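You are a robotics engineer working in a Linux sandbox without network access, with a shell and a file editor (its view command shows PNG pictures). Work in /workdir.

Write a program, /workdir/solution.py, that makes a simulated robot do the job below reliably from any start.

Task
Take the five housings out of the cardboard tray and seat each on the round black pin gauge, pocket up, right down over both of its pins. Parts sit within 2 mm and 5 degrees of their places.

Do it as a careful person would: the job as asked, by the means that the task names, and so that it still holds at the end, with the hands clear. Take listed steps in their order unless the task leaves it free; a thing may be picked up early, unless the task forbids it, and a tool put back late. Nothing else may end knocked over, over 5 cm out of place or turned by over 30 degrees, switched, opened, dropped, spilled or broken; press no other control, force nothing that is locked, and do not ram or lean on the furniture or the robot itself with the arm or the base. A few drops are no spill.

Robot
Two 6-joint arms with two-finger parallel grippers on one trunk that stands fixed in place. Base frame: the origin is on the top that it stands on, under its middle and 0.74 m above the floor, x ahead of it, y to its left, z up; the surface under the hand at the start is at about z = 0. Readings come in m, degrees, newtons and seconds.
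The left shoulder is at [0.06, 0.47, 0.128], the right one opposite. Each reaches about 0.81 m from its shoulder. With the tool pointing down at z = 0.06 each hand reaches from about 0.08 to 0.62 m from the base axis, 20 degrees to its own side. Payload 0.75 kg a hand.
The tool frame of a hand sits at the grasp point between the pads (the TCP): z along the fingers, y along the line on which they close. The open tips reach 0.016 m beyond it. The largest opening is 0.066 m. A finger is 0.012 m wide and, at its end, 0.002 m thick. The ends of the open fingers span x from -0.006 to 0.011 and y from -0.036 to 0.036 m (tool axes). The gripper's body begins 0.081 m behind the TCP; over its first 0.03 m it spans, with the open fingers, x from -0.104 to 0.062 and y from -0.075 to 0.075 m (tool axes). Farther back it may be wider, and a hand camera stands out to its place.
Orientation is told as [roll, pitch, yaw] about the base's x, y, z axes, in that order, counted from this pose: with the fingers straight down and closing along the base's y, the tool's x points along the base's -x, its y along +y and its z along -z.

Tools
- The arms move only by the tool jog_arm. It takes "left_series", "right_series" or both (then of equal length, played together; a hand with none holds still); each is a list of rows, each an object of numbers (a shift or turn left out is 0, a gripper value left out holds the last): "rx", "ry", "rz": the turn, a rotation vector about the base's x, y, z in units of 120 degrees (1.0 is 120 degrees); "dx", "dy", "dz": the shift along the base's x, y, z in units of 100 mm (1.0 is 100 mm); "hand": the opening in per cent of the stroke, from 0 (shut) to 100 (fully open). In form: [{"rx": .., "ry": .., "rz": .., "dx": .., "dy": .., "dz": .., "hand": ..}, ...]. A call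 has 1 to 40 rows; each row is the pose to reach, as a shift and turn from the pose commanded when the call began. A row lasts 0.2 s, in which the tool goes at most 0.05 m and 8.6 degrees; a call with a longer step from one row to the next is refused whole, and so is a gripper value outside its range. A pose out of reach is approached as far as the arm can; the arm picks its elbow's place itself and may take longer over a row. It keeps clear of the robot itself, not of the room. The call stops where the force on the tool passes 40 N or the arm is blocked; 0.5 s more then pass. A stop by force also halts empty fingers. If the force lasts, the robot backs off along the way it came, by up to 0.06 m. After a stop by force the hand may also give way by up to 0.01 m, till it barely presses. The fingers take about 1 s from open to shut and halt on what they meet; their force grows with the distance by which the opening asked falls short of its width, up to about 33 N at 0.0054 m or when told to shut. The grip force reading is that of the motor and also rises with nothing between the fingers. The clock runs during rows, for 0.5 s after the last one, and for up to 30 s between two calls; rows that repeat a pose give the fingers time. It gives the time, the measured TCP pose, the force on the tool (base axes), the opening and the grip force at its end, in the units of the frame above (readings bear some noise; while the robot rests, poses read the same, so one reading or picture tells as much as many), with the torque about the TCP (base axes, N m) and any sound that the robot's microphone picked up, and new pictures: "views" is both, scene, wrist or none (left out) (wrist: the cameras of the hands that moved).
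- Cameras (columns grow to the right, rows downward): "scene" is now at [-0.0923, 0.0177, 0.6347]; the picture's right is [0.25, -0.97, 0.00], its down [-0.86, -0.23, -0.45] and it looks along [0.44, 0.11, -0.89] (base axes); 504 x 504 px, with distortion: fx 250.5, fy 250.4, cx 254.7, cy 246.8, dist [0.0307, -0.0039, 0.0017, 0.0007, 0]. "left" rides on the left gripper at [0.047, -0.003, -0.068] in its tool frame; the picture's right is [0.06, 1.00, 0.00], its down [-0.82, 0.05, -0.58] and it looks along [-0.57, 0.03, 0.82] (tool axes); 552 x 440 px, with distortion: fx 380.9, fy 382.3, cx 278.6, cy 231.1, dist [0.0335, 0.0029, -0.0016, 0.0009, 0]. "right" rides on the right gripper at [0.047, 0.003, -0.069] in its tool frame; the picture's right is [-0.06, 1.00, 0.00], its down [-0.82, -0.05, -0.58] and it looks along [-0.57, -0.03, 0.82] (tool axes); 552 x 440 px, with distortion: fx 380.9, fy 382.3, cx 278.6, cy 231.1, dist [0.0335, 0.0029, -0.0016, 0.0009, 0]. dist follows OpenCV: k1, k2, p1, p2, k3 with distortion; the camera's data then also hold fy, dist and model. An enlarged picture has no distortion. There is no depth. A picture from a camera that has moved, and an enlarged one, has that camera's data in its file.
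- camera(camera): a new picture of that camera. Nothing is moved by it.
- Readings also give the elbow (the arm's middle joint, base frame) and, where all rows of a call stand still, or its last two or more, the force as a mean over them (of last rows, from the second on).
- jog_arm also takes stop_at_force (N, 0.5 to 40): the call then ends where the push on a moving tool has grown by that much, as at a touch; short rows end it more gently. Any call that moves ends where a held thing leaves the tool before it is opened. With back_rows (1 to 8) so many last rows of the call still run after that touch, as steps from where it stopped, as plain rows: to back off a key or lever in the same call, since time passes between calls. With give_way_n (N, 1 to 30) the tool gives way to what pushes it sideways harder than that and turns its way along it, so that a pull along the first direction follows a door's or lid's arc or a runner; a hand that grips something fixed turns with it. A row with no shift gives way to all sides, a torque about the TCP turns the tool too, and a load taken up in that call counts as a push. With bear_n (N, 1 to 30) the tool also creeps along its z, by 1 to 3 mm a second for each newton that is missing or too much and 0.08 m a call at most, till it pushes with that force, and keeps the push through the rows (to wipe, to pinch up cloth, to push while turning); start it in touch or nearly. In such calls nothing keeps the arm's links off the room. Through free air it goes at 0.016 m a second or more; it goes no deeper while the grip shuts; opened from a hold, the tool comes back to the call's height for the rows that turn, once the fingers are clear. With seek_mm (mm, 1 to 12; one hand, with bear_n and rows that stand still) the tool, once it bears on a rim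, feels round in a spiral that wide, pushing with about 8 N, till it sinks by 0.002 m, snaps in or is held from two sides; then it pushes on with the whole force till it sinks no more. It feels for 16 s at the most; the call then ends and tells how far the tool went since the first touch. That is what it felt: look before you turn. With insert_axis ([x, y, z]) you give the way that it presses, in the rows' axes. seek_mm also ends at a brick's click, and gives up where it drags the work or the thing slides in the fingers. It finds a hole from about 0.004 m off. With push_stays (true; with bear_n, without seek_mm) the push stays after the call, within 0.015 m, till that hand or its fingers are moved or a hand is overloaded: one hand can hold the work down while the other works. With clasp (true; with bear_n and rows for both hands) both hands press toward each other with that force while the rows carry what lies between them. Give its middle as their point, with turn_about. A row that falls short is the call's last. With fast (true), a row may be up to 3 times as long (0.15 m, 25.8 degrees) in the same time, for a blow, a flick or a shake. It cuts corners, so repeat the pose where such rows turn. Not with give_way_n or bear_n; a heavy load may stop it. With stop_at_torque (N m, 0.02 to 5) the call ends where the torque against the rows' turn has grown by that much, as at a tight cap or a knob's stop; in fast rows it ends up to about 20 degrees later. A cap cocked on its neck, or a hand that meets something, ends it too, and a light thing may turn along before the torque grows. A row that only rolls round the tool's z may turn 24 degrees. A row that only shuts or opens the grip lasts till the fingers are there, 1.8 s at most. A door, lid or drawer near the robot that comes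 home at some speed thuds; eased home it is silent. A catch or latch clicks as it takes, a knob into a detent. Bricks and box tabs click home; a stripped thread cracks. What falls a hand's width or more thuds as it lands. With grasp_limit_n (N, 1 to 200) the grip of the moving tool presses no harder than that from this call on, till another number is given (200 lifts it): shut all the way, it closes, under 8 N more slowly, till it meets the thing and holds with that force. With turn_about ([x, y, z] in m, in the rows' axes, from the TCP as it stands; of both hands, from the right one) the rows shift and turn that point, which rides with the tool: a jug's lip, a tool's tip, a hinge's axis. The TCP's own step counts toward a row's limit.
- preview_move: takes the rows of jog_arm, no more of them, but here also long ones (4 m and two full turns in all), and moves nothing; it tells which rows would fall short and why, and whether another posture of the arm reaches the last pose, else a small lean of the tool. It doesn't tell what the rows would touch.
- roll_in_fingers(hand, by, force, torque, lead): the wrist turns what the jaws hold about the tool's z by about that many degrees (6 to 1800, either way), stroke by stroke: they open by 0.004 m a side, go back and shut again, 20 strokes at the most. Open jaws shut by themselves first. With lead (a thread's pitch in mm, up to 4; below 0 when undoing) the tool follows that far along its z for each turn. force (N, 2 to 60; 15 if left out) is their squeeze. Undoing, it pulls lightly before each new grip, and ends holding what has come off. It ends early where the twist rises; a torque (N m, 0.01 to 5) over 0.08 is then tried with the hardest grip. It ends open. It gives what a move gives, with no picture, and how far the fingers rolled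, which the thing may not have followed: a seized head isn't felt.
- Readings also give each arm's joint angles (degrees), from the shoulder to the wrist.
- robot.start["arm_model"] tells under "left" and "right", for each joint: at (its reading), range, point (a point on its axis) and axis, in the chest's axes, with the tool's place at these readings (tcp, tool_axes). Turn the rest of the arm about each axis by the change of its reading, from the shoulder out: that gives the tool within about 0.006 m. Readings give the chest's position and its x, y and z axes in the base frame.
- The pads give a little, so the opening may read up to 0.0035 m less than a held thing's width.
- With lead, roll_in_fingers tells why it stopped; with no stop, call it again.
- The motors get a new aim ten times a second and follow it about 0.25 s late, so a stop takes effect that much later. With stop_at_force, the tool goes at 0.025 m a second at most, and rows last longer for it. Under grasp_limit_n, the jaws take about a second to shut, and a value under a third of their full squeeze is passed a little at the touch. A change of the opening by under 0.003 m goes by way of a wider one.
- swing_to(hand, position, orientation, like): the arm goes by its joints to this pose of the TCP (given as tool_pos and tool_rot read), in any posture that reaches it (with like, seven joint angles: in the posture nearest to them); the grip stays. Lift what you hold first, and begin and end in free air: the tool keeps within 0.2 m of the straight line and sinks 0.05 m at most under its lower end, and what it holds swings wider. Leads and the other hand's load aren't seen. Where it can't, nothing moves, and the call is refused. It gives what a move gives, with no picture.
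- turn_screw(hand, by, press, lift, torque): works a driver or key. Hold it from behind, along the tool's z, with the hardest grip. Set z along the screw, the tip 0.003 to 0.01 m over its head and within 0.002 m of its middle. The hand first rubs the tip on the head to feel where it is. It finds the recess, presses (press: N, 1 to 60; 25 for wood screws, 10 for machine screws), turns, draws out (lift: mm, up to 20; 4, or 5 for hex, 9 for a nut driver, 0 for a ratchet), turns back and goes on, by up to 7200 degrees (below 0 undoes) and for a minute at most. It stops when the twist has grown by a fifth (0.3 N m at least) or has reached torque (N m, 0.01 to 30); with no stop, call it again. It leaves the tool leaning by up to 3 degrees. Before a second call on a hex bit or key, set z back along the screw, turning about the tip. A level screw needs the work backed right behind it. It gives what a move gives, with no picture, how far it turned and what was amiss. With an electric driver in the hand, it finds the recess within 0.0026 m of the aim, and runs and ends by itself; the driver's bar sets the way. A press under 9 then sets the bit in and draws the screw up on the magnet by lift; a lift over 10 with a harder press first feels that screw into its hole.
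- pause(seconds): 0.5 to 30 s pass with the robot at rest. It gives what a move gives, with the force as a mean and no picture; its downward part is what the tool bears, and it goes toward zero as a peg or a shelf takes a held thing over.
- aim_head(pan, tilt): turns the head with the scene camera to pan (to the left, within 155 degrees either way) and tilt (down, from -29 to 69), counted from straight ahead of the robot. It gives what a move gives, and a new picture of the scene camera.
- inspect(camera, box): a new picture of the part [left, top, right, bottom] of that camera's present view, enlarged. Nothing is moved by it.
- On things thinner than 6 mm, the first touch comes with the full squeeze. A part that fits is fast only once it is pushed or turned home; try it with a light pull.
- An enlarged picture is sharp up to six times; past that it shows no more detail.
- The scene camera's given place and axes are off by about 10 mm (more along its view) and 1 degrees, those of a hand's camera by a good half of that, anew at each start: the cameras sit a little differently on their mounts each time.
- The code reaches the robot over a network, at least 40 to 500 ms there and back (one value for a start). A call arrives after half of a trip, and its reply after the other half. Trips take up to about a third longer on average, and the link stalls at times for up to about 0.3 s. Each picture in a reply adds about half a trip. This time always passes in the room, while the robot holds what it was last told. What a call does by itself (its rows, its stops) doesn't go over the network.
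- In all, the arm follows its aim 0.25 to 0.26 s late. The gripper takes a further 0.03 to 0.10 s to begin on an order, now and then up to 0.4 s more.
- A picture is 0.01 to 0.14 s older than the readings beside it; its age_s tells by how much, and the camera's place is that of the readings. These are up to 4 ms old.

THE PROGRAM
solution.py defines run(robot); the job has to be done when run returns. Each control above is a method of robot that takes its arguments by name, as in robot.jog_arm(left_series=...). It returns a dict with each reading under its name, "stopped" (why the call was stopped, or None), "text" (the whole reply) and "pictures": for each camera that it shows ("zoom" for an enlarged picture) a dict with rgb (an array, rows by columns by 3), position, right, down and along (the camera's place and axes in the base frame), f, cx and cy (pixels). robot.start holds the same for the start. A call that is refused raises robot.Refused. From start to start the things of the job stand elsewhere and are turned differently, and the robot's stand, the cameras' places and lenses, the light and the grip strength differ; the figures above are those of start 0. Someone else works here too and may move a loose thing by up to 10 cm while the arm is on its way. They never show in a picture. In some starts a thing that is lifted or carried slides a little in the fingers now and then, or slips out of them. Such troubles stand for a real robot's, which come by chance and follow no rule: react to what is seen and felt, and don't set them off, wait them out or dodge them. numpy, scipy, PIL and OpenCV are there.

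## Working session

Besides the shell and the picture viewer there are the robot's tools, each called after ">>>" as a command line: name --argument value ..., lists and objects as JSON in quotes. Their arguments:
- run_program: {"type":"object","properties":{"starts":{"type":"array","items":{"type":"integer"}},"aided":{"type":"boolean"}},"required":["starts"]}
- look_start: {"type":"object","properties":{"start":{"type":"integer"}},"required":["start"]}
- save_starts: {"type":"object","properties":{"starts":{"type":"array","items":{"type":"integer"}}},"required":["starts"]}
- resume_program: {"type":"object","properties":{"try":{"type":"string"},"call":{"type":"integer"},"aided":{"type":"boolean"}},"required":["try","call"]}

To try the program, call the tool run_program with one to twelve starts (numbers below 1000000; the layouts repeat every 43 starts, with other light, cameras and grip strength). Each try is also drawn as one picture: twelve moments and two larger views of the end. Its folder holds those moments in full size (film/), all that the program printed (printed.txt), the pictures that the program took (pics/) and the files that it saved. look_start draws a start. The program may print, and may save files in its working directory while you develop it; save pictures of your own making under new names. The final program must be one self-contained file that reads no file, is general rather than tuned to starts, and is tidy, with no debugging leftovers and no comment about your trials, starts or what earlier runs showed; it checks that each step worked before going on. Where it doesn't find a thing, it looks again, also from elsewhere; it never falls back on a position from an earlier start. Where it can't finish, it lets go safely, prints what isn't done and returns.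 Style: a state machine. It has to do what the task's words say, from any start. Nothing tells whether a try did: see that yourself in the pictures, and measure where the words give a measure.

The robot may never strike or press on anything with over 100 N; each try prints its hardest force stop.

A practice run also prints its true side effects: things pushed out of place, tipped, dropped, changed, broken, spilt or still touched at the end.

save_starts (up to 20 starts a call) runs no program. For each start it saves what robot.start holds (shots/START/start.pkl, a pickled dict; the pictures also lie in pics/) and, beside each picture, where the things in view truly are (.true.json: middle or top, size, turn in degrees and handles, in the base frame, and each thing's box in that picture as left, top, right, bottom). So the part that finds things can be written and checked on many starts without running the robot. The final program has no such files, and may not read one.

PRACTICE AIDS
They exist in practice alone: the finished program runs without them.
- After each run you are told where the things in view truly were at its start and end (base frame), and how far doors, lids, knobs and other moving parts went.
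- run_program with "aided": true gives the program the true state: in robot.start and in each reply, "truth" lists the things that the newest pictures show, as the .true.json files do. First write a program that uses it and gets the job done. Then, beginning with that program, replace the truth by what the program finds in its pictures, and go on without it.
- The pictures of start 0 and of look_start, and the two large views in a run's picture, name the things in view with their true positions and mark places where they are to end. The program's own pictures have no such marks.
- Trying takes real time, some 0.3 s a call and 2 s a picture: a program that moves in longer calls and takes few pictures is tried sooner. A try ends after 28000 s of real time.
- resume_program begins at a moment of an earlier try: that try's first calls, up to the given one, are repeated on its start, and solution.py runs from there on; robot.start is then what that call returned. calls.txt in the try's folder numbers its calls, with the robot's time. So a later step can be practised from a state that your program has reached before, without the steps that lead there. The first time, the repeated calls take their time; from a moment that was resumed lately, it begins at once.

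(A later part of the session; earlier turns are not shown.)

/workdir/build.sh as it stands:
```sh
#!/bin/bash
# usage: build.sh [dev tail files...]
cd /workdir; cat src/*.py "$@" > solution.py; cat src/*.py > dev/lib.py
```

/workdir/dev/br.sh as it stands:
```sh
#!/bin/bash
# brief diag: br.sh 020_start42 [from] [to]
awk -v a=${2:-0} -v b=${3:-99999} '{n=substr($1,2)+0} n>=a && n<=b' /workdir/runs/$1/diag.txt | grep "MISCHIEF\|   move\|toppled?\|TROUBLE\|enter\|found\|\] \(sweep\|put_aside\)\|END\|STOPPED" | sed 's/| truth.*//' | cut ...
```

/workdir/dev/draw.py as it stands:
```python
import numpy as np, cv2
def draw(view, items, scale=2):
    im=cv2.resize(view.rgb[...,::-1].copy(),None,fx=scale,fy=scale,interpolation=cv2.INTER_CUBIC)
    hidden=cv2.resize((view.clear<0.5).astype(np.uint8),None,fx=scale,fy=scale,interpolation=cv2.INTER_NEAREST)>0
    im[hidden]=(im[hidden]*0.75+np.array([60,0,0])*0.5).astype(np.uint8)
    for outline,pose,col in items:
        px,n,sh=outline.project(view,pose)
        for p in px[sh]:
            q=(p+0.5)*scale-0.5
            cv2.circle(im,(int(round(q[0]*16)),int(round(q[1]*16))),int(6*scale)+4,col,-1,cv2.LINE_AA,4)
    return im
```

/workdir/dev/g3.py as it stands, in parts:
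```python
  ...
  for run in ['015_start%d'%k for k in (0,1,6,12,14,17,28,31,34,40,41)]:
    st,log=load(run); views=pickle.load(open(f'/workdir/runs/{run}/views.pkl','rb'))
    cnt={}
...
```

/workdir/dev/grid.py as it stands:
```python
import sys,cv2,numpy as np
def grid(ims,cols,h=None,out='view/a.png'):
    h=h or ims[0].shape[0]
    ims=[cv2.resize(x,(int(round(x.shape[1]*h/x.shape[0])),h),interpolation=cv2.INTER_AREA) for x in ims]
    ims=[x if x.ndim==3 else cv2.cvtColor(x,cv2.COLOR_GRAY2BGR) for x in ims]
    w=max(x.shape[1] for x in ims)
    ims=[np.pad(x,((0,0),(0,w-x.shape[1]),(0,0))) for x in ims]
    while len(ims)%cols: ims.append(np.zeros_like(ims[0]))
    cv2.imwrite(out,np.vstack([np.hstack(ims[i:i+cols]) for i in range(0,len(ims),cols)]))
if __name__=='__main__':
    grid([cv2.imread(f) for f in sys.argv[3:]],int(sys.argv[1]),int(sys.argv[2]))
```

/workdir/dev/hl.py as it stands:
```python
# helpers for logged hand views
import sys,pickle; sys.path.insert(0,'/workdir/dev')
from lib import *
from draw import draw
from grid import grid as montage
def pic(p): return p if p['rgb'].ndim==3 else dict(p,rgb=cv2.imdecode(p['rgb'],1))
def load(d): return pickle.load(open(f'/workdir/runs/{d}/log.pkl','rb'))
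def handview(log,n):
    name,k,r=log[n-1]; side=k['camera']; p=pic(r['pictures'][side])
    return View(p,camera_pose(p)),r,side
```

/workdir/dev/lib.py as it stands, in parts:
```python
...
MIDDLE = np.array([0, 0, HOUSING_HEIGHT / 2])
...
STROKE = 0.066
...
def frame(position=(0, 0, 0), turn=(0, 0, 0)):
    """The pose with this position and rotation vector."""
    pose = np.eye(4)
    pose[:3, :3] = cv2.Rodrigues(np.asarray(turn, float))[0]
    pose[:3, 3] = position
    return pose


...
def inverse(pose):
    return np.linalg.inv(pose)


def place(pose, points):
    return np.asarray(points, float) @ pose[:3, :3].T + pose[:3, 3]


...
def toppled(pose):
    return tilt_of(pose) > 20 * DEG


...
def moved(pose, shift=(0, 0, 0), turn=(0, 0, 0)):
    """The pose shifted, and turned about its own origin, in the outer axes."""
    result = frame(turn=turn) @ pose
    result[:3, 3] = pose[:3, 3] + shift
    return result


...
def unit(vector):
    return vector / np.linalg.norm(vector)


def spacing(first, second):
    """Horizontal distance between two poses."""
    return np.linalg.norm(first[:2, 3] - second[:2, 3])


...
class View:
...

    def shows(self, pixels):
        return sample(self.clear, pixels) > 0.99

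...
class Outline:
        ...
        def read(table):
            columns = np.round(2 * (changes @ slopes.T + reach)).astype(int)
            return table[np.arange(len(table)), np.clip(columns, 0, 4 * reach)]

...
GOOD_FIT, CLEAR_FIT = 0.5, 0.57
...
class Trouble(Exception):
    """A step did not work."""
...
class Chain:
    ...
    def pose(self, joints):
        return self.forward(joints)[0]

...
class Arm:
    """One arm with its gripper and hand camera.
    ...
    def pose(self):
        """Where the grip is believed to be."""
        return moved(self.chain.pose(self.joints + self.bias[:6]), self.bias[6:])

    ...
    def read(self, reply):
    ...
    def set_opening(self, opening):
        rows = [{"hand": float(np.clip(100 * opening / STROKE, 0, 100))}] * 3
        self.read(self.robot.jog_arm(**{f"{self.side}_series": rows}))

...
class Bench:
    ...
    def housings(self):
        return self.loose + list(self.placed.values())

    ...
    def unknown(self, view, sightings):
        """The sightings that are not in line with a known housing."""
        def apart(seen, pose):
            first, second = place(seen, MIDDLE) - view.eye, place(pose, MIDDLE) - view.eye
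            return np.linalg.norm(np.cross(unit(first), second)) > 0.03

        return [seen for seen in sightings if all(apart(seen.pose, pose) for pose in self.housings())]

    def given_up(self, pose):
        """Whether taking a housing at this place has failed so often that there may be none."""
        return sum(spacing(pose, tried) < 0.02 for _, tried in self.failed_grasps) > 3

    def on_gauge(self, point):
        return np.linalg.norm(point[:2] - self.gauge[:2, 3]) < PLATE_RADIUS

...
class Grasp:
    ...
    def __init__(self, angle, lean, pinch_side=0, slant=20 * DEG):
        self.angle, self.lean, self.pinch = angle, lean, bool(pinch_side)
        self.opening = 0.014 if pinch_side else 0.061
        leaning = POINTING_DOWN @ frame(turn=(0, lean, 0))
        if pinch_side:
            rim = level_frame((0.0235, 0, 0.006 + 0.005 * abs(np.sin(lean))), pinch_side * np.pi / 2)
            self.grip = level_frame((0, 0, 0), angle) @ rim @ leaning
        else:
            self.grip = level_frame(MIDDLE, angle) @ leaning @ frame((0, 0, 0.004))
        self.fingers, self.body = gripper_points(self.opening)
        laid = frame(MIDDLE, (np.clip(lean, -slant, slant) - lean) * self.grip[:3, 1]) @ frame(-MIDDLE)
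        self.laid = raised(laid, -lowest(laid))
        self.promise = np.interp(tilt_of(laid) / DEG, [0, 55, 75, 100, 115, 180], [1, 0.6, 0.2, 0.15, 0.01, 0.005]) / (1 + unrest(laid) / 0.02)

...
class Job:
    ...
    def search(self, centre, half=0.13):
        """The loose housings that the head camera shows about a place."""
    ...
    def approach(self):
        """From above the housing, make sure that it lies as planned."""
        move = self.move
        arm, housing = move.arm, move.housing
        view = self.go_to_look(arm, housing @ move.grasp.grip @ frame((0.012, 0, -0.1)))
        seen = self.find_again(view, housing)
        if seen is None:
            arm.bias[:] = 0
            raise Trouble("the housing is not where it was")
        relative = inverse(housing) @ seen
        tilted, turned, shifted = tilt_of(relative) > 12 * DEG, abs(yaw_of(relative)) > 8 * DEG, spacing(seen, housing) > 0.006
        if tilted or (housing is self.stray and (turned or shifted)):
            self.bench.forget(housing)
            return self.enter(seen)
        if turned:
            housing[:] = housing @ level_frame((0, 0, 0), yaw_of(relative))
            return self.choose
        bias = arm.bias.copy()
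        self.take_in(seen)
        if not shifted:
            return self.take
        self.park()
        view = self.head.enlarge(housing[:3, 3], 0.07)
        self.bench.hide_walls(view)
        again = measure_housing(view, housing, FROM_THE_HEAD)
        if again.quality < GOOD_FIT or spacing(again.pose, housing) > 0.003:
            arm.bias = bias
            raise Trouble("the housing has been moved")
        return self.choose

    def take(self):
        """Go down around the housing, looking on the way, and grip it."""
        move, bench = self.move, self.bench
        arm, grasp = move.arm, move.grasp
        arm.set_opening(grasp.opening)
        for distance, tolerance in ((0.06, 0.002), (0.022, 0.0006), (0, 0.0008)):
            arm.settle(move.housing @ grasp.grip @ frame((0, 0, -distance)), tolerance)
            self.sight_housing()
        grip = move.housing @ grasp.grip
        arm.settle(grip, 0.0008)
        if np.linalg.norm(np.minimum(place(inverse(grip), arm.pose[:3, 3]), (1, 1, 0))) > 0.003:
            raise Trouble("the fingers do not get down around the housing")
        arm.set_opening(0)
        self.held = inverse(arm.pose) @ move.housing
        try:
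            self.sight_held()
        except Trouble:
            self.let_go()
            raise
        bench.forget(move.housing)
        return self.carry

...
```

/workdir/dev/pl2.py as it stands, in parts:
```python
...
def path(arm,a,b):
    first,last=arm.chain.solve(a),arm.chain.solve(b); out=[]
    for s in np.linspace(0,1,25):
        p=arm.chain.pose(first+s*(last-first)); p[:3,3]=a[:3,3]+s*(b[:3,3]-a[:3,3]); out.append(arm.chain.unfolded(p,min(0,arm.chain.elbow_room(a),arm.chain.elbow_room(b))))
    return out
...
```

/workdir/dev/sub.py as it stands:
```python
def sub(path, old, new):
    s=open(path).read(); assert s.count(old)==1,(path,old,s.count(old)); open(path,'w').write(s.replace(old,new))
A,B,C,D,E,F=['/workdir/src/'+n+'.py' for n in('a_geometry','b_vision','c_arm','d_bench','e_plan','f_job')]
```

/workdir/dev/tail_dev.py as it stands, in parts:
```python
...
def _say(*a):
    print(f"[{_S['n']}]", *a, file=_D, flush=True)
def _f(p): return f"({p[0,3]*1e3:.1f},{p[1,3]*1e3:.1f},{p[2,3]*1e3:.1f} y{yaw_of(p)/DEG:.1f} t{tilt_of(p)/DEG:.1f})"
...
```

```bash
cd /workdir && awk '{n=substr($1,2)+0} n>=179 && n<=208' runs/020_start33/diag.txt | grep -v "truth\|weak\|loose\|toppled" | cut -c1-170; cd dev; python3 - <<'EOF'
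from hl import *
st,log=load('020_start33')
for n in range(179,208):
    name,k,r=log[n-1]
    t=[x for x in r.get('truth') or [] if 'tray' in x['name']]
    print(n,name,np.round(r.get('left_tool_pos',[0]),3),r.get('left_contact_force'),np.round(t[0]['centre'],4) if t else '')
ims=[cv2.imread(f'/workdir/runs/020_start33/ov/{n}')[...,::-1] for n in sorted(__import__('os').listdir('/workdir/runs/020_start33/ov')) if int(n[:4])>=185]
montage(ims,4,300,'/workdir/view/a.png')
EOF
```

```text
[179] choose t=458
[179]    move left (321.8,285.8,21.7 y-22.8 t179.3) diam 20 -150 merit 2.4 -> (127.9,-47.1,41.2 y180.0 t100.0) None
[179] approach t=458
[181]     housing q0.83 off [16.2,3.5,-9.6,3.2,-6.9,2.4] grip-goal [7.7,-34.2,102.3,-3.0,6.9,-2.3] F [-2.2,1.3,0.1]
[183] choose t=526
[183]    move left (321.8,285.8,21.7 y-22.8 t179.3) diam 20 -150 merit 2.4 -> (127.9,-47.1,41.2 y180.0 t100.0) None
[183] approach t=526
[185]     housing q0.81 off [0.0,0.1,0.6,-1.1,-0.5,0.1] grip-goal [14.1,-37.8,90.9,1.1,0.6,-0.1] F [-2.0,3.3,-0.9]
[185] take t=533
[188]     housing q0.80 off [0.0,0.2,0.5,0.0,0.2,-0.2] grip-goal [11.9,-28.3,52.8,0.1,-0.3,0.0] F [3.2,-3.0,2.1]
[190]     housing q0.78 off [-0.8,0.0,0.7,-0.3,-0.6,-0.3] grip-goal [4.7,-9.7,18.4,0.2,0.5,0.2] F [-4.2,4.0,-0.2]
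[193]     housing q0.80 off [-0.4,-0.2,0.5,-1.1,-0.5,-0.2] grip-goal [0.2,0.7,-0.2,1.4,0.4,0.3] F [2.8,-2.1,0.6]
[196]     held q0.79 CHANGE [-0.1,-1.2,-0.1,-0.5,-1.1,1.8] vs plan [0.9,0.2,-0.7,-0.5,-1.6,1.4] w 0.0499 z 21.7
[196] carry t=566
[198]     held q0.75 CHANGE [-0.5,-0.3,1.0,-1.6,-0.6,-0.5] vs plan [0.5,-0.1,0.3,-2.1,-2.1,0.9] w 0.0499 z 88.4
[200]     held q0.63 CHANGE [0.1,0.6,-0.8,2.1,-0.2,1.0] vs plan [0.6,0.5,-0.5,-0.1,-2.4,1.9] w 0.0499 z 113.9
[200] set_down t=578
[205] survey t=590
179 inspect [0] None [0.34  0.216 0.026]
180 jog_arm [0.332 0.245 0.119] [-2.2, 1.3, 0.1] [0.34  0.216 0.026]
181 camera [0] None [0.34  0.216 0.026]
182 jog_arm [0.305 0.438 0.208] [1.3, 0.1, -0.2] [0.34  0.216 0.026]
183 inspect [0] None [0.34  0.216 0.026]
184 jog_arm [0.337 0.243 0.108] [-2.0, 3.3, -0.9] [0.34  0.216 0.026]
185 camera [0] None [0.34  0.216 0.026]
186 jog_arm [0.337 0.243 0.108] [-1.9, 2.2, 0.0] [0.34  0.216 0.026]
187 jog_arm [0.334 0.253 0.071] [3.2, -3.0, 2.1] [0.34  0.216 0.026]
188 camera [0] None [0.34  0.216 0.026]
189 jog_arm [0.326 0.272 0.038] [-4.2, 4.0, -0.2] [0.34  0.216 0.026]
190 camera [0] None [0.34  0.216 0.026]
191 jog_arm [0.32  0.281 0.02 ] [-5.3, 5.0, -0.5] [0.34  0.216 0.026]
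192 jog_arm [0.32  0.283 0.019] [2.8, -2.1, 0.6] [0.34  0.216 0.026]
193 camera [0] None [0.34  0.216 0.026]
194 jog_arm [0.32  0.282 0.019] [5.8, -4.9, 3.3] [0.34  0.215 0.026]
195 jog_arm [0.319 0.281 0.019] [5.7, -4.8, 5.0] [0.343 0.216 0.026]
196 camera [0] None [0.343 0.216 0.026]
197 jog_arm [0.319 0.28  0.086] [3.5, -3.6, -0.6] [0.343 0.216 0.026]
198 camera [0] None [0.343 0.216 0.026]
199 jog_arm [ 0.123 -0.042  0.126] [-1.4, 2.1, -0.8] [0.343 0.216 0.026]
200 camera [0] None [0.343 0.216 0.026]
201 jog_arm [ 0.122 -0.04   0.064] [-2.9, 2.7, 0.5] [0.343 0.216 0.026]
202 jog_arm [ 0.122 -0.042  0.054] [-0.6, 0.3, 1.2] [0.343 0.216 0.026]
203 jog_arm [ 0.121 -0.044  0.054] [-5.6, 11.4, 4.6] [0.343 0.216 0.026]
204 jog_arm [ 0.121 -0.044  0.054] [-4.1, 9.7, 1.1] [0.343 0.216 0.026]
205 jog_arm [ 0.121 -0.044  0.054] [-0.2, -0.3, -0.4] [0.343 0.216 0.026]
206 jog_arm [ 0.121 -0.043  0.119] [-2.6, 5.7, -4.2] [0.343 0.216 0.026]
207 jog_arm [0.301 0.443 0.217] [-2.9, -0.3, -3.8] [0.343 0.216 0.026]
```

View /workdir/view/a.png

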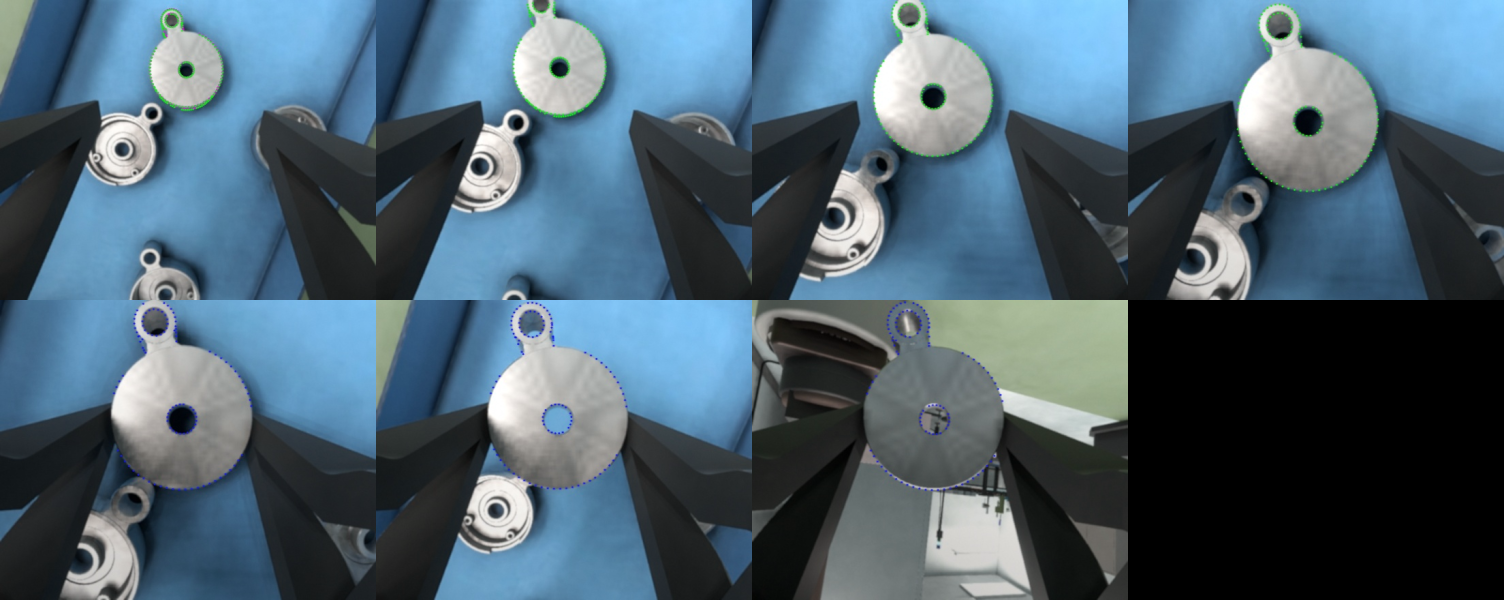

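```bash
cd /workdir
python3 - <<'EOF'
import sys; sys.path.insert(0,'/workdir/dev')
from sub import *
sub(B,'''    def shows(self, pixels):
''','''    def gap(self, first, second):
        """How far apart the middles of two housings are across the line of sight."""
        return np.linalg.norm(np.cross(unit(place(first, MIDDLE) - self.eye), place(second, MIDDLE) - self.eye))

    def shows(self, pixels):
''')
sub(D,'''        def apart(seen, pose):
            first, second = place(seen, MIDDLE) - view.eye, place(pose, MIDDLE) - view.eye
            return np.linalg.norm(np.cross(unit(first), second)) > 0.03

        return [seen for seen in sightings if all(apart(seen.pose, pose) for pose in self.housings())]
''','''        return [seen for seen in sightings if all(view.gap(seen.pose, pose) > 0.03 for pose in self.housings())]
''')
sub(D,"self.failed_grasps) > 3","self.failed_grasps) > 5")
sub(F,"if again.quality < GOOD_FIT or spacing(again.pose, housing) > 0.003:","if again.quality < GOOD_FIT or view.gap(again.pose, housing) > 0.003:")
sub(E,"leaning @ frame((0, 0, 0.004))","leaning @ frame((0, 0, 0.004 - 0.002 * abs(np.sin(2 * lean))))")
sub(F,'''        if np.linalg.norm(np.minimum(place(inverse(grip), arm.pose[:3, 3]), (1, 1, 0))) > 0.003:
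''','''        x, y, depth = place(inverse(grip), arm.pose[:3, 3])
        if np.linalg.norm([x, y, min(depth, 0)]) > 0.003:
''')
EOF
./build.sh dev/tail_dev.py; cd dev; python3 - <<'EOF'
from hl import *
import glob,re
st,log=load('020_start33'); V=pickle.load(open('/workdir/runs/020_start33/views.pkl','rb'))
for d in sorted(glob.glob('/workdir/runs/01[5-7]_*/diag.txt')):
    run=d.split('/')[-2]; L=open(d).read().splitlines(); S=[int(l[1:l.index(']')]) for l in L if 'STOPPED' in l and 'left the tool' in l]
    if not S: continue
    st,log=load(run); V=pickle.load(open(f'/workdir/runs/{run}/views.pkl','rb')) if glob.glob(f'/workdir/runs/{run}/views.pkl') else None
    for n in S:
        if not V: continue
        v=[v for v in V if v['n']<n][-1]; r=log[n-1][2]; p=np.array(r[v['side']+'_tool_pos']); k=log[n-1][1]; rows=list(k.values())[0]
        mv=[l for l in L if '   move' in l and int(l[1:l.index(']')])<n][-1]
        print(run[-7:],n,v['state'],'row',re.search(r'row (\d+)',r['stopped']).group(1),'of',len(rows),'gone',round(np.linalg.norm(p[:2]-v['grip'][:2,3])*1e3),'z',round(p[2]*1e3),'to gauge',round(np.linalg.norm(p[:2]-v['gauge'][:2,3])*1e3),'station',mv.split()[-1],'pinch' in mv, 'nth move',sum('] carry' in l and int(l[1:l.index(']')])<n for l in L))
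EOF
```

```text
_start0 117 take row 15 of 15 gone 6 z 96 to gauge 298 station None False nth move 3
_start0 196 take row 12 of 13 gone 7 z 78 to gauge 191 station 4 False nth move 5
_start0 436 take row 10 of 15 gone 14 z 81 to gauge 574 station None True nth move 11
_start0 463 take row 15 of 15 gone 11 z 97 to gauge 569 station None True nth move 12
_start1 182 take row 11 of 15 gone 11 z 86 to gauge 426 station None False nth move 4
start12 199 take row 12 of 13 gone 6 z 82 to gauge 440 station None False nth move 4
start28 263 take row 13 of 13 gone 11 z 74 to gauge 208 station 2 False nth move 6
start31 465 take row 14 of 15 gone 15 z 93 to gauge 287 station 1 False nth move 10
start41 165 take row 11 of 15 gone 6 z 78 to gauge 262 station None False nth move 4
start55 305 take row 12 of 15 gone 7 z 84 to gauge 277 station 0 False nth move 7
start84 160 take row 9 of 15 gone 17 z 62 to gauge 254 station 4 False nth move 4
start53 186 take row 11 of 15 gone 6 z 86 to gauge 383 station None False nth move 5
start53 210 carry row 10 of 19 gone 74 z 86 to gauge 331 station None False nth move 6
start59 151 take row 12 of 15 gone 3 z 93 to gauge 395 station None True nth move 4
start59 207 take row 10 of 15 gone 2 z 72 to gauge 292 station 2 False nth move 6
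start61 36 take row 12 of 15 gone 13 z 77 to gauge 256 station 3 False nth move 1
start61 402 take row 15 of 15 gone 11 z 91 to gauge 285 station 1 False nth move 11
start62 62 take row 13 of 13 gone 8 z 74 to gauge 308 station 3 False nth move 2
start62 116 take row 12 of 13 gone 2 z 79 to gauge 188 station 3 False nth move 4
start62 178 take row 10 of 15 gone 5 z 76 to gauge 336 station None True nth move 6
start63 378 take row 14 of 15 gone 11 z 88 to gauge 254 station 1 False nth move 10
start63 399 take row 13 of 15 gone 10 z 89 to gauge 268 station 1 False nth move 11
start64 110 take row 13 of 15 gone 16 z 94 to gauge 293 station None True nth move 3
start64 242 carry row 12 of 22 gone 118 z 94 to gauge 133 station 2 False nth move 7
start64 333 take row 11 of 15 gone 19 z 85 to gauge 441 station None False nth move 10
start65 43 take row 14 of 15 gone 8 z 92 to gauge 240 station None True nth move 1
start65 177 take row 12 of 15 gone 7 z 81 to gauge 254 station 4 False nth move 5
start65 280 carry row 15 of 31 gone 98 z 90 to gauge 157 station 2 False nth move 8
```

```bash
cd /workdir && cat > dev/tail_drop.py <<'EOF'

_glide = Arm.glide
def glide(self, goal, stride=0.02, learn=True):
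    job = _S['job']
    if _S.get('state') == 'carry' and stride == 0.02 and _S.get('drops', 0) < 2 and not toppled(job.move.housing) and not job.bench.on_gauge(job.move.housing[:3, 3]):
        rng = _S.setdefault('rng', np.random.default_rng(int(abs(job.bench.gauge[0, 3]) * 1e7) % 100000))
        if job.move.station is not None and rng.uniform() < 0.5:
            d = goal[:3, 3] - self.pose[:3, 3]; back = min(rng.uniform(0, 0.07) / np.linalg.norm(d), 0.8)
            _glide(self, moved(goal, -back * d * (1, 1, 0), (0, 0, rng.normal(0, 0.2))))
            _S['drops'] = _S.get('drops', 0) + 1; _say('MISCHIEF drop', _f(self.pose @ job.held), 'gauge', _f(job.bench.gauge), list(job.bench.placed))
            self.set_opening(STROKE)
            raise Trouble('dropped')
    return _glide(self, goal, stride, learn)
Arm.glide = glide
EOF
./build.sh dev/tail_dev.py dev/tail_drop.py
```

```text
(no output)
```

>>> run_program --starts '[68,69,70,73,75,76,78,80]' --aided true

```text
start 68: the program ran to its end; ended at 2088 s after 627 calls; force stops 0; side effects: none; picture: runs/021_start68/film.png
truly, at the start (base frame, m): deburred housing middle [0.328, 0.306, 0.012], turned -19.0 degrees; deburred housing middle [0.383, 0.227, 0.012], turned -114.0 degrees; deburred housing middle [0.289, 0.133, 0.012], turned 101.0 degrees; deburred housing middle [0.381, 0.083, 0.012], turned 131.0 degrees; deburred housing middle [0.362, -0.013, 0.012], turned -113.0 degrees; tagged cardboard tray middle [0.353, 0.159, 0.026], turned 1.0 degrees; gauging leaflet middle [0.647, -0.165, 0.133], turned -93.0 degrees
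truly, at the end (base frame, m): deburred housing middle [0.39, -0.235, 0.027], turned -180.0 degrees; deburred housing middle [0.349, -0.178, 0.027], turned -108.0 degrees; deburred housing middle [0.282, -0.2, 0.027], turned -36.0 degrees; deburred housing middle [0.349, -0.292, 0.027], turned 108.0 degrees; deburred housing middle [0.282, -0.27, 0.027], turned 36.0 degrees; tagged cardboard tray middle [0.353, 0.159, 0.026], turned 1.0 degrees
take: the housing is no longer where it was
carry: dropped
sweep: a housing is missing
sweep: a housing is missing
All housings are seated.

start 69: the program ran to its end; ended at 2619 s after 769 calls; force stops 0; side effects: none; picture: runs/021_start69/film.png
truly, at the start (base frame, m): deburred housing middle [0.147, 0.241, 0.012], turned 154.0 degrees; deburred housing middle [0.251, 0.24, 0.012], turned -82.0 degrees; deburred housing middle [0.175, 0.137, 0.012], turned 83.0 degrees; deburred housing middle [0.223, 0.057, 0.012], turned -164.0 degrees; deburred housing middle [0.222, -0.012, 0.012], turned -165.0 degrees; tagged cardboard tray middle [0.212, 0.13, 0.026], turned 13.0 degrees; gauging leaflet middle [0.622, -0.172, 0.133], turned -92.0 degrees
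truly, at the end (base frame, m): deburred housing middle [0.39, -0.235, 0.027], turned -180.0 degrees; deburred housing middle [0.282, -0.2, 0.027], turned -36.0 degrees; deburred housing middle [0.26, -0.12, 0.034], turned 111.0 degrees; deburred housing middle [0.349, -0.292, 0.027], turned 108.0 degrees; deburred housing middle [0.282, -0.27, 0.027], turned 36.0 degrees; tagged cardboard tray middle [0.213, 0.13, 0.026], turned 13.0 degrees; gauging leaflet middle [0.622, -0.172, 0.133], turned -92.0 degrees
take: the housing is no longer where it was
carry: dropped
carry: dropped
choose: no housing can be reached
choose: no housing can be reached
choose: no housing can be reached
choose: no housing can be reached
choose: no housing can be reached
choose: no housing can be reached
choose: no housing can be reached
Not done: 1 of the 5 housings not seated.

start 70: the program ran to its end; ended at 918 s after 466 calls; force stops 0; side effects: none; picture: runs/021_start70/film.png
truly, at the start (base frame, m): deburred housing middle [0.396, 0.314, 0.012], turned -137.0 degrees; deburred housing middle [0.475, 0.181, 0.012], turned 8.0 degrees; deburred housing middle [0.354, 0.122, 0.012], turned -121.0 degrees; deburred housing middle [0.461, 0.069, 0.012], turned 132.0 degrees; deburred housing middle [0.405, -0.031, 0.012], turned 112.0 degrees; tagged cardboard tray middle [0.431, 0.144, 0.026], turned 2.0 degrees; gauging leaflet middle [0.665, -0.116, 0.133], turned -91.0 degrees
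truly, at the end (base frame, m): deburred housing middle [0.349, -0.178, 0.027], turned -108.0 degrees; deburred housing middle [0.39, -0.235, 0.027], turned 180.0 degrees; deburred housing middle [0.282, -0.2, 0.027], turned -36.0 degrees; deburred housing middle [0.349, -0.292, 0.027], turned 108.0 degrees; deburred housing middle [0.282, -0.27, 0.027], turned 36.0 degrees; tagged cardboard tray middle [0.431, 0.144, 0.026], turned 2.0 degrees
carry: dropped
carry: dropped
All housings are seated.

start 73: the program ran to its end; ended at 1100 s after 568 calls; force stops 0; side effects: none; picture: runs/021_start73/film.png
truly, at the start (base frame, m): deburred housing middle [0.299, 0.266, 0.012], turned -16.0 degrees; deburred housing middle [0.358, 0.19, 0.012], turned -111.0 degrees; deburred housing middle [0.275, 0.141, 0.012], turned 3.0 degrees; deburred housing middle [0.388, 0.098, 0.012], turned -63.0 degrees; deburred housing middle [0.282, -0.07, 0.012], turned -156.0 degrees; tagged cardboard tray middle [0.332, 0.12, 0.026], turned 4.0 degrees; gauging leaflet middle [0.58, -0.127, 0.133], turned -94.0 degrees
truly, at the end (base frame, m): deburred housing middle [0.019, 0.081, 0.009], turned 111.0 degrees; deburred housing middle [0.34, -0.235, 0.027], turned 180.0 degrees; deburred housing middle [0.231, -0.199, 0.027], turned -36.0 degrees; deburred housing middle [0.299, -0.292, 0.027], turned 108.0 degrees; deburred housing middle [0.232, -0.27, 0.027], turned 36.0 degrees; tagged cardboard tray middle [0.332, 0.12, 0.026], turned 4.0 degrees; gauging leaflet middle [0.58, -0.127, 0.133], turned -94.0 degrees
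ry: dropped
carry: the left arm stopped: stopped in row 29 (left hand): the held thing left the tool; the commanded pose is now the measured one
take: the housing is no longer where it was
approach: the housing is not where it was
approach: the housing is not where it was
approach: row 16 steps farther than a row can; nothing moved
survey: row 16 steps farther than a row can; nothing moved
survey: row 16 steps farther than a row can; nothing moved
survey: row 16 steps farther than a row can; nothing moved
survey: row 16 steps farther than a row can; nothing moved
survey: row 16 steps farther than a row can; nothing moved
survey: row 16 steps farther than a row can; nothing moved
survey: row 16 steps farther than a row can; nothing moved
survey: row 16 steps farther than a row can; nothing moved
survey: row 16 steps farther than a row can; nothing moved
survey: row 16 steps farther than a row can; nothing moved
survey: row 16 steps farther than a row can; nothing moved
survey: row 16 steps farther than a row can; nothing moved
survey: row 16 steps farther than a row can; nothing moved
survey: row 16 steps farther than a row can; nothing moved
survey: row 16 steps farther than a row can; nothing moved
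survey: row 16 steps farther than a row can; nothing moved
survey: row 16 steps farther than a row can; nothing moved
survey: row 16 steps farther than a row can; nothing moved
survey: row 16 steps farther than a row can; nothing moved
survey: row 16 steps farther than a row can; nothing moved
survey: row 16 steps farther than a row can; nothing moved
survey: row 16 steps farther than a row can; nothing moved
survey: row 16 steps farther than a row can; nothing moved
survey: row 16 steps farther than a row can; nothing moved
survey: row 16 steps farther than a row can; nothing moved
survey: row 16 steps farther than a row can; nothing moved
survey: row 16 steps farther than a row can; nothing moved
survey: row 16 steps farther than a row can; nothing moved
survey: row 16 steps farther than a row can; nothing moved
survey: row 16 steps farther than a row can; nothing moved
finish: row 16 steps farther than a row can; nothing moved
finish: row 16 steps farther than a row can; nothing moved
finish: row 16 steps farther than a row can; nothing moved
finish: row 16 steps farther than a row can; nothing moved
finish: row 16 steps farther than a row can; nothing moved
finish: row 16 steps farther than a row can; nothing moved
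Not done: 1 of the 5 housings not seated.

start 75: the program ran to its end; ended at 1472 s after 601 calls; force stops 0; side effects: none; picture: runs/021_start75/film.png
truly, at the start (base frame, m): deburred housing middle [0.304, 0.318, 0.012], turned -165.0 degrees; deburred housing middle [0.357, 0.239, 0.012], turned -109.0 degrees; deburred housing middle [0.271, 0.185, 0.012], turned 157.0 degrees; deburred housing middle [0.367, 0.095, 0.012], turned 136.0 degrees; deburred housing middle [0.322, 0.018, 0.012], turned 16.0 degrees; tagged cardboard tray middle [0.332, 0.169, 0.026], turned 6.0 degrees; gauging leaflet middle [0.631, -0.155, 0.133], turned -95.0 degrees
truly, at the end (base frame, m): deburred housing middle [0.349, -0.178, 0.027], turned -108.0 degrees; deburred housing middle [0.39, -0.235, 0.027], turned 180.0 degrees; deburred housing middle [0.282, -0.2, 0.027], turned -36.0 degrees; deburred housing middle [0.349, -0.292, 0.027], turned 108.0 degrees; deburred housing middle [0.282, -0.27, 0.027], turned 36.0 degrees; tagged cardboard tray middle [0.332, 0.169, 0.026], turned 6.0 degrees
carry: dropped
carry: dropped
lower: the hand camera does not show the gauge
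carry: the left arm stopped: stopped in row 12 (left hand): the held thing left the tool; the commanded pose is now the measured one
All housings are seated.

start 76: the program ran to its end; ended at 853 s after 445 calls; force stops 0; side effects: none; picture: runs/021_start76/film.png
truly, at the start (base frame, m): deburred housing middle [0.285, 0.311, 0.012], turned -84.0 degrees; deburred housing middle [0.41, 0.273, 0.012], turned -67.0 degrees; deburred housing middle [0.303, 0.227, 0.012], turned 76.0 degrees; deburred housing middle [0.374, 0.142, 0.012], turned 136.0 degrees; deburred housing middle [0.328, 0.065, 0.012], turned 16.0 degrees; gauging leaflet middle [0.59, -0.115, 0.133], turned -89.0 degrees; tagged cardboard tray middle [0.34, 0.215, 0.026], turned 6.0 degrees
truly, at the end (base frame, m): deburred housing middle [0.349, -0.128, 0.027], turned -108.0 degrees; deburred housing middle [0.39, -0.185, 0.027], turned 180.0 degrees; deburred housing middle [0.282, -0.15, 0.027], turned -36.0 degrees; deburred housing middle [0.349, -0.242, 0.027], turned 108.0 degrees; deburred housing middle [0.282, -0.22, 0.027], turned 36.0 degrees; tagged cardboard tray middle [0.339, 0.216, 0.026], turned 5.0 degrees; sensor board middle [0.278, -0.828, 0.006], turned 50.0 degrees
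take: the housing is no longer where it was
carry: dropped
carry: dropped
All housings are seated.

start 78: the program ran to its end; ended at 1013 s after 535 calls; force stops 0; side effects: none; picture: runs/021_start78/film.png
truly, at the start (base frame, m): deburred housing middle [0.411, 0.347, 0.012], turned 113.0 degrees; deburred housing middle [0.444, 0.248, 0.012], turned -112.0 degrees; deburred housing middle [0.38, 0.192, 0.012], turned 73.0 degrees; deburred housing middle [0.486, 0.15, 0.012], turned -71.0 degrees; deburred housing middle [0.434, -0.006, 0.012], turned -123.0 degrees; tagged cardboard tray middle [0.416, 0.179, 0.026], turned 3.0 degrees; gauging leaflet middle [0.662, -0.107, 0.133], turned -92.0 degrees
truly, at the end (base frame, m): deburred housing middle [0.349, -0.178, 0.027], turned -108.0 degrees; deburred housing middle [0.39, -0.235, 0.027], turned 180.0 degrees; deburred housing middle [0.282, -0.2, 0.027], turned -36.0 degrees; deburred housing middle [0.349, -0.292, 0.027], turned 108.0 degrees; deburred housing middle [0.282, -0.27, 0.027], turned 36.0 degrees; tagged cardboard tray middle [0.416, 0.179, 0.026], turned 3.0 degrees
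carry: dropped
carry: the right arm stopped: stopped in row 9 (right hand): the held thing left the tool; the commanded pose is now the measured one
carry: the left arm stopped: stopped in row 10 (left hand): the held thing left the tool; the commanded pose is now the measured one
carry: dropped
All housings are seated.

start 80: the program ran to its end; ended at 1014 s after 498 calls; force stops 0; side effects: none; picture: runs/021_start80/film.png
truly, at the start (base frame, m): deburred housing middle [0.396, 0.357, 0.012], turned 90.0 degrees; deburred housing middle [0.422, 0.261, 0.012], turned -114.0 degrees; deburred housing middle [0.334, 0.231, 0.012], turned 90.0 degrees; deburred housing middle [0.456, 0.158, 0.012], turned -62.0 degrees; deburred housing middle [0.368, 0.044, 0.012], turned 11.0 degrees; tagged cardboard tray middle [0.391, 0.193, 0.026], turned 1.0 degrees; gauging leaflet middle [0.637, -0.184, 0.133], turned -92.0 degrees
truly, at the end (base frame, m): deburred housing middle [0.349, -0.128, 0.027], turned -108.0 degrees; deburred housing middle [0.39, -0.185, 0.027], turned 180.0 degrees; deburred housing middle [0.282, -0.15, 0.027], turned -36.0 degrees; deburred housing middle [0.349, -0.242, 0.027], turned 108.0 degrees; deburred housing middle [0.282, -0.22, 0.027], turned 36.0 degrees; tagged cardboard tray middle [0.391, 0.193, 0.026], turned 1.0 degrees; gauging leaflet middle [0.637, -0.184, 0.133], turned -92.0 degrees
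carry: dropped
carry: dropped
All housings are seated.
```

```bash
cd /workdir
dev/br.sh 021_start73 380 | grep -v "row 16" | cut -c1-170 | head -40; grep "truth hous" runs/021_start73/diag.txt | tail -50 | awk '{$1="";print}' | uniq | cut -c1-250 | tail -4
```

```text
[393]     enter (228.1,-205.9,17.6 y-36.4 t0.2) [-0.1,0.3,0.1,-0.1,0.2,-0.4]
[399]    move left (363.2,183.6,3.0 y-110.9 t0.0) diam 135 0 merit 11.3 -> (150.0,-20.0,0.0 y75.0 t0.0) None
[402]     found ['(364.1,181.0,3.7 y-111.3 t0.8) q0.90']
[428]    move right (160.3,-23.3,0.0 y75.0 t0.0) diam 0 0 merit 12.0 -> (350.6,-246.1,17.5 y180.0 t0.0) 0
[431]     found ['(163.5,-21.9,1.5 y74.9 t0.5) q0.89']
[463]     enter (350.6,-246.1,17.8 y179.8 t0.6) [0.0,-0.0,0.3,-0.6,-0.0,-0.2]
[469]    move left (293.7,253.2,3.0 y-15.9 t0.0) diam -30 0 merit 12.0 -> (150.0,-20.0,0.0 y75.0 t0.0) None
[472]     found ['(293.1,252.8,4.4 y-16.2 t0.9) q0.87']
[489] STOPPED stopped in row 29 (left hand): the held thing left the tool; the commanded pose is now the measured one
[489] TROUBLE carry Trouble('the left arm stopped: stopped in row 29 (left hand): the held thing left the tool; the commanded pose is now the measured
[497]    move left (26.8,60.7,0.0 y111.0 t0.0) diam 135 15 merit 3.8 -> (150.0,20.0,0.0 y120.0 t0.0) None
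[500]     found ['(21.7,63.6,-0.7 y111.0 t3.5) q0.84']
[511] TROUBLE take Trouble('the housing is no longer where it was') 
[515]    move left (26.8,60.4,0.0 y110.9 t0.0) diam 135 0 merit 2.7 -> (330.0,0.0,3.0 y75.0 t0.0) None
[518]     found []
[518] TROUBLE approach Trouble('the housing is not where it was') 
[522]    move left (26.7,60.5,0.0 y110.9 t0.0) pinch 60 0 merit 1.8 -> (330.0,0.0,3.0 y75.0 t0.0) None
[524]     found []
[524] TROUBLE approach Trouble('the housing is not where it was') 
[528]    move left (26.7,60.5,0.0 y110.9 t0.0) pinch 45 15 merit 0.4 -> (330.0,0.0,3.0 y105.0 t0.0) None
[531]     found ['(25.7,77.9,-10.1 y109.0 t2.9) q0.80']
[568] END cpu 233 patience -6 placed 4 t 1087.4
 truth hous(19,81,9 y111.0 t0) hous(340,-235,27 y180.0 t0) hous(231,-199,27 y-36.0 t0) hous(299,-292,27 y108.0 t0) hous(232,-270,27 y36.0 t0) tray(332,120,26 y4.0 t0)
 TROUBLE approach Refused('row 16 steps farther than a row can; nothing moved') | truth hous(19,81,9 y111.0 t0) hous(340,-235,27 y180.0 t0) hous(231,-199,27 y-36.0 t0) hous(299,-292,27 y108.0 t0) hous(232,-270,27 y36.0 t0) tray(332,120,26 y4.0 t0)
 TROUBLE survey Refused('row 16 steps farther than a row can; nothing moved') | truth hous(19,81,9 y111.0 t0) hous(340,-235,27 y180.0 t0) hous(231,-199,27 y-36.0 t0) hous(299,-292,27 y108.0 t0) hous(232,-270,27 y36.0 t0) tray(332,120,26 y4.0 t0)
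 TROUBLE finish Refused('row 16 steps farther than a row can; nothing moved') | truth hous(19,81,9 y111.0 t0) hous(340,-235,27 y180.0 t0) hous(231,-199,27 y-36.0 t0) hous(299,-292,27 y108.0 t0) hous(232,-270,27 y36.0 t0) tray(332,120,26 y4.0 t0)
```

```bash
cd /workdir && awk '{n=substr($1,2)+0} n>=484 && n<=534' runs/021_start73/diag.txt | grep -v "station q\|truth hous" | cut -c1-160 | head -50; cd dev; python3 - <<'EOF'
from hl import *
st,log=load('021_start73')
print(np.array(st['arm_model']['left']['range']).round(0).tolist())
for n in list(range(487,492))+list(range(498,534)):
    name,k,r=log[n-1] if n<=len(log) else (None,)*3
    if name in('jog_arm','swing_to'): print(n,name,np.round(r['left_tool_pos'],3),r['left_joint angles'],r['left_contact_force'],len(list(k.values())[0]))
import os
ims=[cv2.imread(f'/workdir/runs/021_start73/ov/{n}')[...,::-1] for n in sorted(os.listdir('/workdir/runs/021_start73/ov')) if int(n[:4])>=500]
montage(ims,4,300,'/workdir/view/a.png')
EOF
```

```text
[484]     housing q0.87 off [0.4,-0.0,-0.3,-0.2,-0.2,0.2] grip-goal [-0.3,-0.2,0.4,0.5,0.7,-0.1] F [-1.0,-0.2,-2.0]
[486]     held q0.86  vs plan [-0.0,0.3,0.5,-0.1,-0.7,-0.1] w 0.0496 z 3.2
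[486] carry t=993
[488]     held q0.86  vs plan [-0.2,0.2,0.6,-0.2,-0.8,-0.1] w 0.0496 z 76.7
[489] STOPPED stopped in row 29 (left hand): the held thing left the tool; the commanded pose is now the measured one
[489] recover t=1005
[492] survey t=1010
[497]    loose (26.8,60.7,0.0 y111.0 t0.0) placed [3, 4, 2, 0]
[497] choose t=1019
[497]    move left (26.8,60.7,0.0 y111.0 t0.0) diam 135 15 merit 3.8 -> (150.0,20.0,0.0 y120.0 t0.0) None
[497] approach t=1019
[500]     found ['(21.7,63.6,-0.7 y111.0 t3.5) q0.84']
[500]     housing q0.84 off [-5.1,2.9,-0.7,-3.3,-1.1,0.0] grip-goal [8.2,-13.5,105.3,2.3,1.3,2.9] F [1.7,12.0,-2.7]
[500] take t=1031
[506]     housing q0.82 off [0.2,-1.9,0.8,2.0,-1.0,-0.0] grip-goal [28.8,22.1,92.9,10.6,0.5,6.2] F [1.5,-0.1,2.2]
[511]     weak/wide q0.00 [-4.7,-4.7,0.0,0.0,0.0,-0.0]
[511] recover t=1061
[511] survey t=1061
[515]    loose (26.8,60.4,0.0 y110.9 t0.0) placed [3, 4, 2, 0]
[515] choose t=1063
[515]    move left (26.8,60.4,0.0 y110.9 t0.0) diam 135 0 merit 2.7 -> (330.0,0.0,3.0 y75.0 t0.0) None
[515] approach t=1063
[518]     found []
[518] recover t=1070
[518] survey t=1070
[522]    loose (26.7,60.5,0.0 y110.9 t0.0) placed [3, 4, 2, 0]
[522] choose t=1071
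[522]    move left (26.7,60.5,0.0 y110.9 t0.0) pinch 60 0 merit 1.8 -> (330.0,0.0,3.0 y75.0 t0.0) None
[522] approach t=1071
[524]     found []
[524] recover t=1077
[524] survey t=1077
[528]    loose (26.7,60.5,0.0 y110.9 t0.0) placed [3, 4, 2, 0]
[528] choose t=1078
[528]    move left (26.7,60.5,0.0 y110.9 t0.0) pinch 45 15 merit 0.4 -> (330.0,0.0,3.0 y105.0 t0.0) None
[528] approach t=1078
[531]     found ['(25.7,77.9,-10.1 y109.0 t2.9) q0.80']
[531]     housing q0.80 off [-1.0,17.5,-10.1,1.6,-2.5,-1.9] grip-goal [88.8,70.0,109.2,-32.1,38.9,-116.1] F [-5.7,9.2,-0.4]
[532] recover t=1087
[532] survey t=1087
[533] recover t=1087
[533] survey t=1087
[534] recover t=1087
[534] survey t=1087
[[-175.0, 175.0], [-104.0, 70.0], [0.0, 0.0], [2.0, 178.0], [-175.0, 175.0], [-105.0, 126.0], [-175.0, 175.0]]
487 jog_arm [0.295 0.265 0.097] [42.6, -3.2, 0.0, 119.7, -2.6, 63.2, -3.4] [-2.8, 2.0, -2.7] 15
489 jog_arm [ 0.154 -0.006  0.093] [79.4, 27.2, 0.0, 77.4, -1.7, 74.2, 122.9] [2.0, -10.7, 0.6] 31
490 jog_arm [ 0.156 -0.004  0.093] [79.2, 27.1, 0.0, 77.4, -1.6, 74.5, 122.7] [1.7, -4.7, 0.3] 3
491 jog_arm [ 0.155 -0.003  0.098] [79.2, 27.1, 0.0, 76.4, -1.6, 76.1, 122.7] [-0.6, 1.7, -5.9] 6
498 jog_arm [0.295 0.461 0.218] [4.2, -24.3, 0.0, 116.0, -2.5, 87.0, 4.0] [1.2, 0.8, -0.3] 3
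499 jog_arm [0.027 0.056 0.125] [97.6, 21.8, 0.0, 81.0, -6.2, 90.2, -13.1] [1.7, 12.0, -2.7] 30
501 jog_arm [0.026 0.055 0.125] [97.6, 22.0, 0.0, 80.6, -6.2, 90.5, -13.4] [1.3, 9.5, -2.3] 3
502 jog_arm [0.029 0.062 0.116] [97.3, 22.0, 0.0, 82.6, -6.1, 89.9, -12.4] [-0.1, -8.5, 2.5] 12
503 jog_arm [0.036 0.069 0.118] [96.4, 22.0, 0.0, 82.5, -5.9, 92.2, -12.1] [-0.8, -5.1, 3.3] 15
504 jog_arm [0.04  0.076 0.116] [95.8, 22.5, 0.0, 82.7, -6.0, 94.1, -12.1] [0.0, -2.9, 4.3] 18
505 jog_arm [0.046 0.085 0.11 ] [95.3, 24.0, 0.0, 82.5, -6.4, 96.9, -12.2] [1.5, -0.1, 2.2] 20
507 jog_arm [0.063 0.102 0.09 ] [93.7, 27.0, 0.0, 84.2, -7.8, 99.7, -11.3] [1.2, -1.7, 2.7] 18
508 jog_arm [0.063 0.114 0.099] [93.4, 27.0, 0.0, 83.9, -7.2, 104.2, -11.3] [-0.4, -11.0, 0.0] 32
509 jog_arm [0.065 0.126 0.105] [93.3, 26.8, 0.0, 84.5, -7.6, 107.4, -11.6] [0.4, 1.4, -2.5] 36
510 jog_arm [0.116 0.191 0.144] [85.1, 26.6, 0.0, 89.6, -11.4, 125.1, -11.5] [0.7, -11.2, -3.4] 40
512 jog_arm [0.12  0.194 0.144] [84.5, 26.5, 0.0, 90.3, -11.8, 125.3, -11.5] [0.6, -11.3, -3.8] 29
516 jog_arm [0.12  0.196 0.146] [84.4, 26.4, 0.0, 90.4, -11.8, 125.5, -11.5] [1.4, -6.4, -3.7] 3
517 jog_arm [0.122 0.19  0.148] [85.0, 26.4, 0.0, 89.2, -13.4, 125.6, -15.4] [-0.2, 8.4, -1.1] 31
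519 jog_arm [0.124 0.19  0.149] [84.9, 26.4, 0.0, 89.1, -13.9, 125.6, -15.5] [-0.6, -1.5, 3.0] 29
523 jog_arm [0.126 0.185 0.144] [85.6, 27.7, 0.0, 88.2, -15.5, 125.6, -19.3] [-0.8, 11.3, 0.2] 30
525 jog_arm [0.133 0.19  0.14 ] [85.1, 28.6, 0.0, 89.4, -17.6, 125.6, -19.6] [-0.5, -1.6, 3.1] 36
529 jog_arm [0.135 0.177 0.133] [86.9, 31.3, 0.0, 87.0, -21.3, 125.6, -27.1] [-0.2, 11.2, 1.1] 40
530 jog_arm [0.102 0.142 0.118] [67.9, 26.4, 0.0, 89.9, 26.9, 110.4, 5.8] [-5.7, 9.2, -0.4] 16
```

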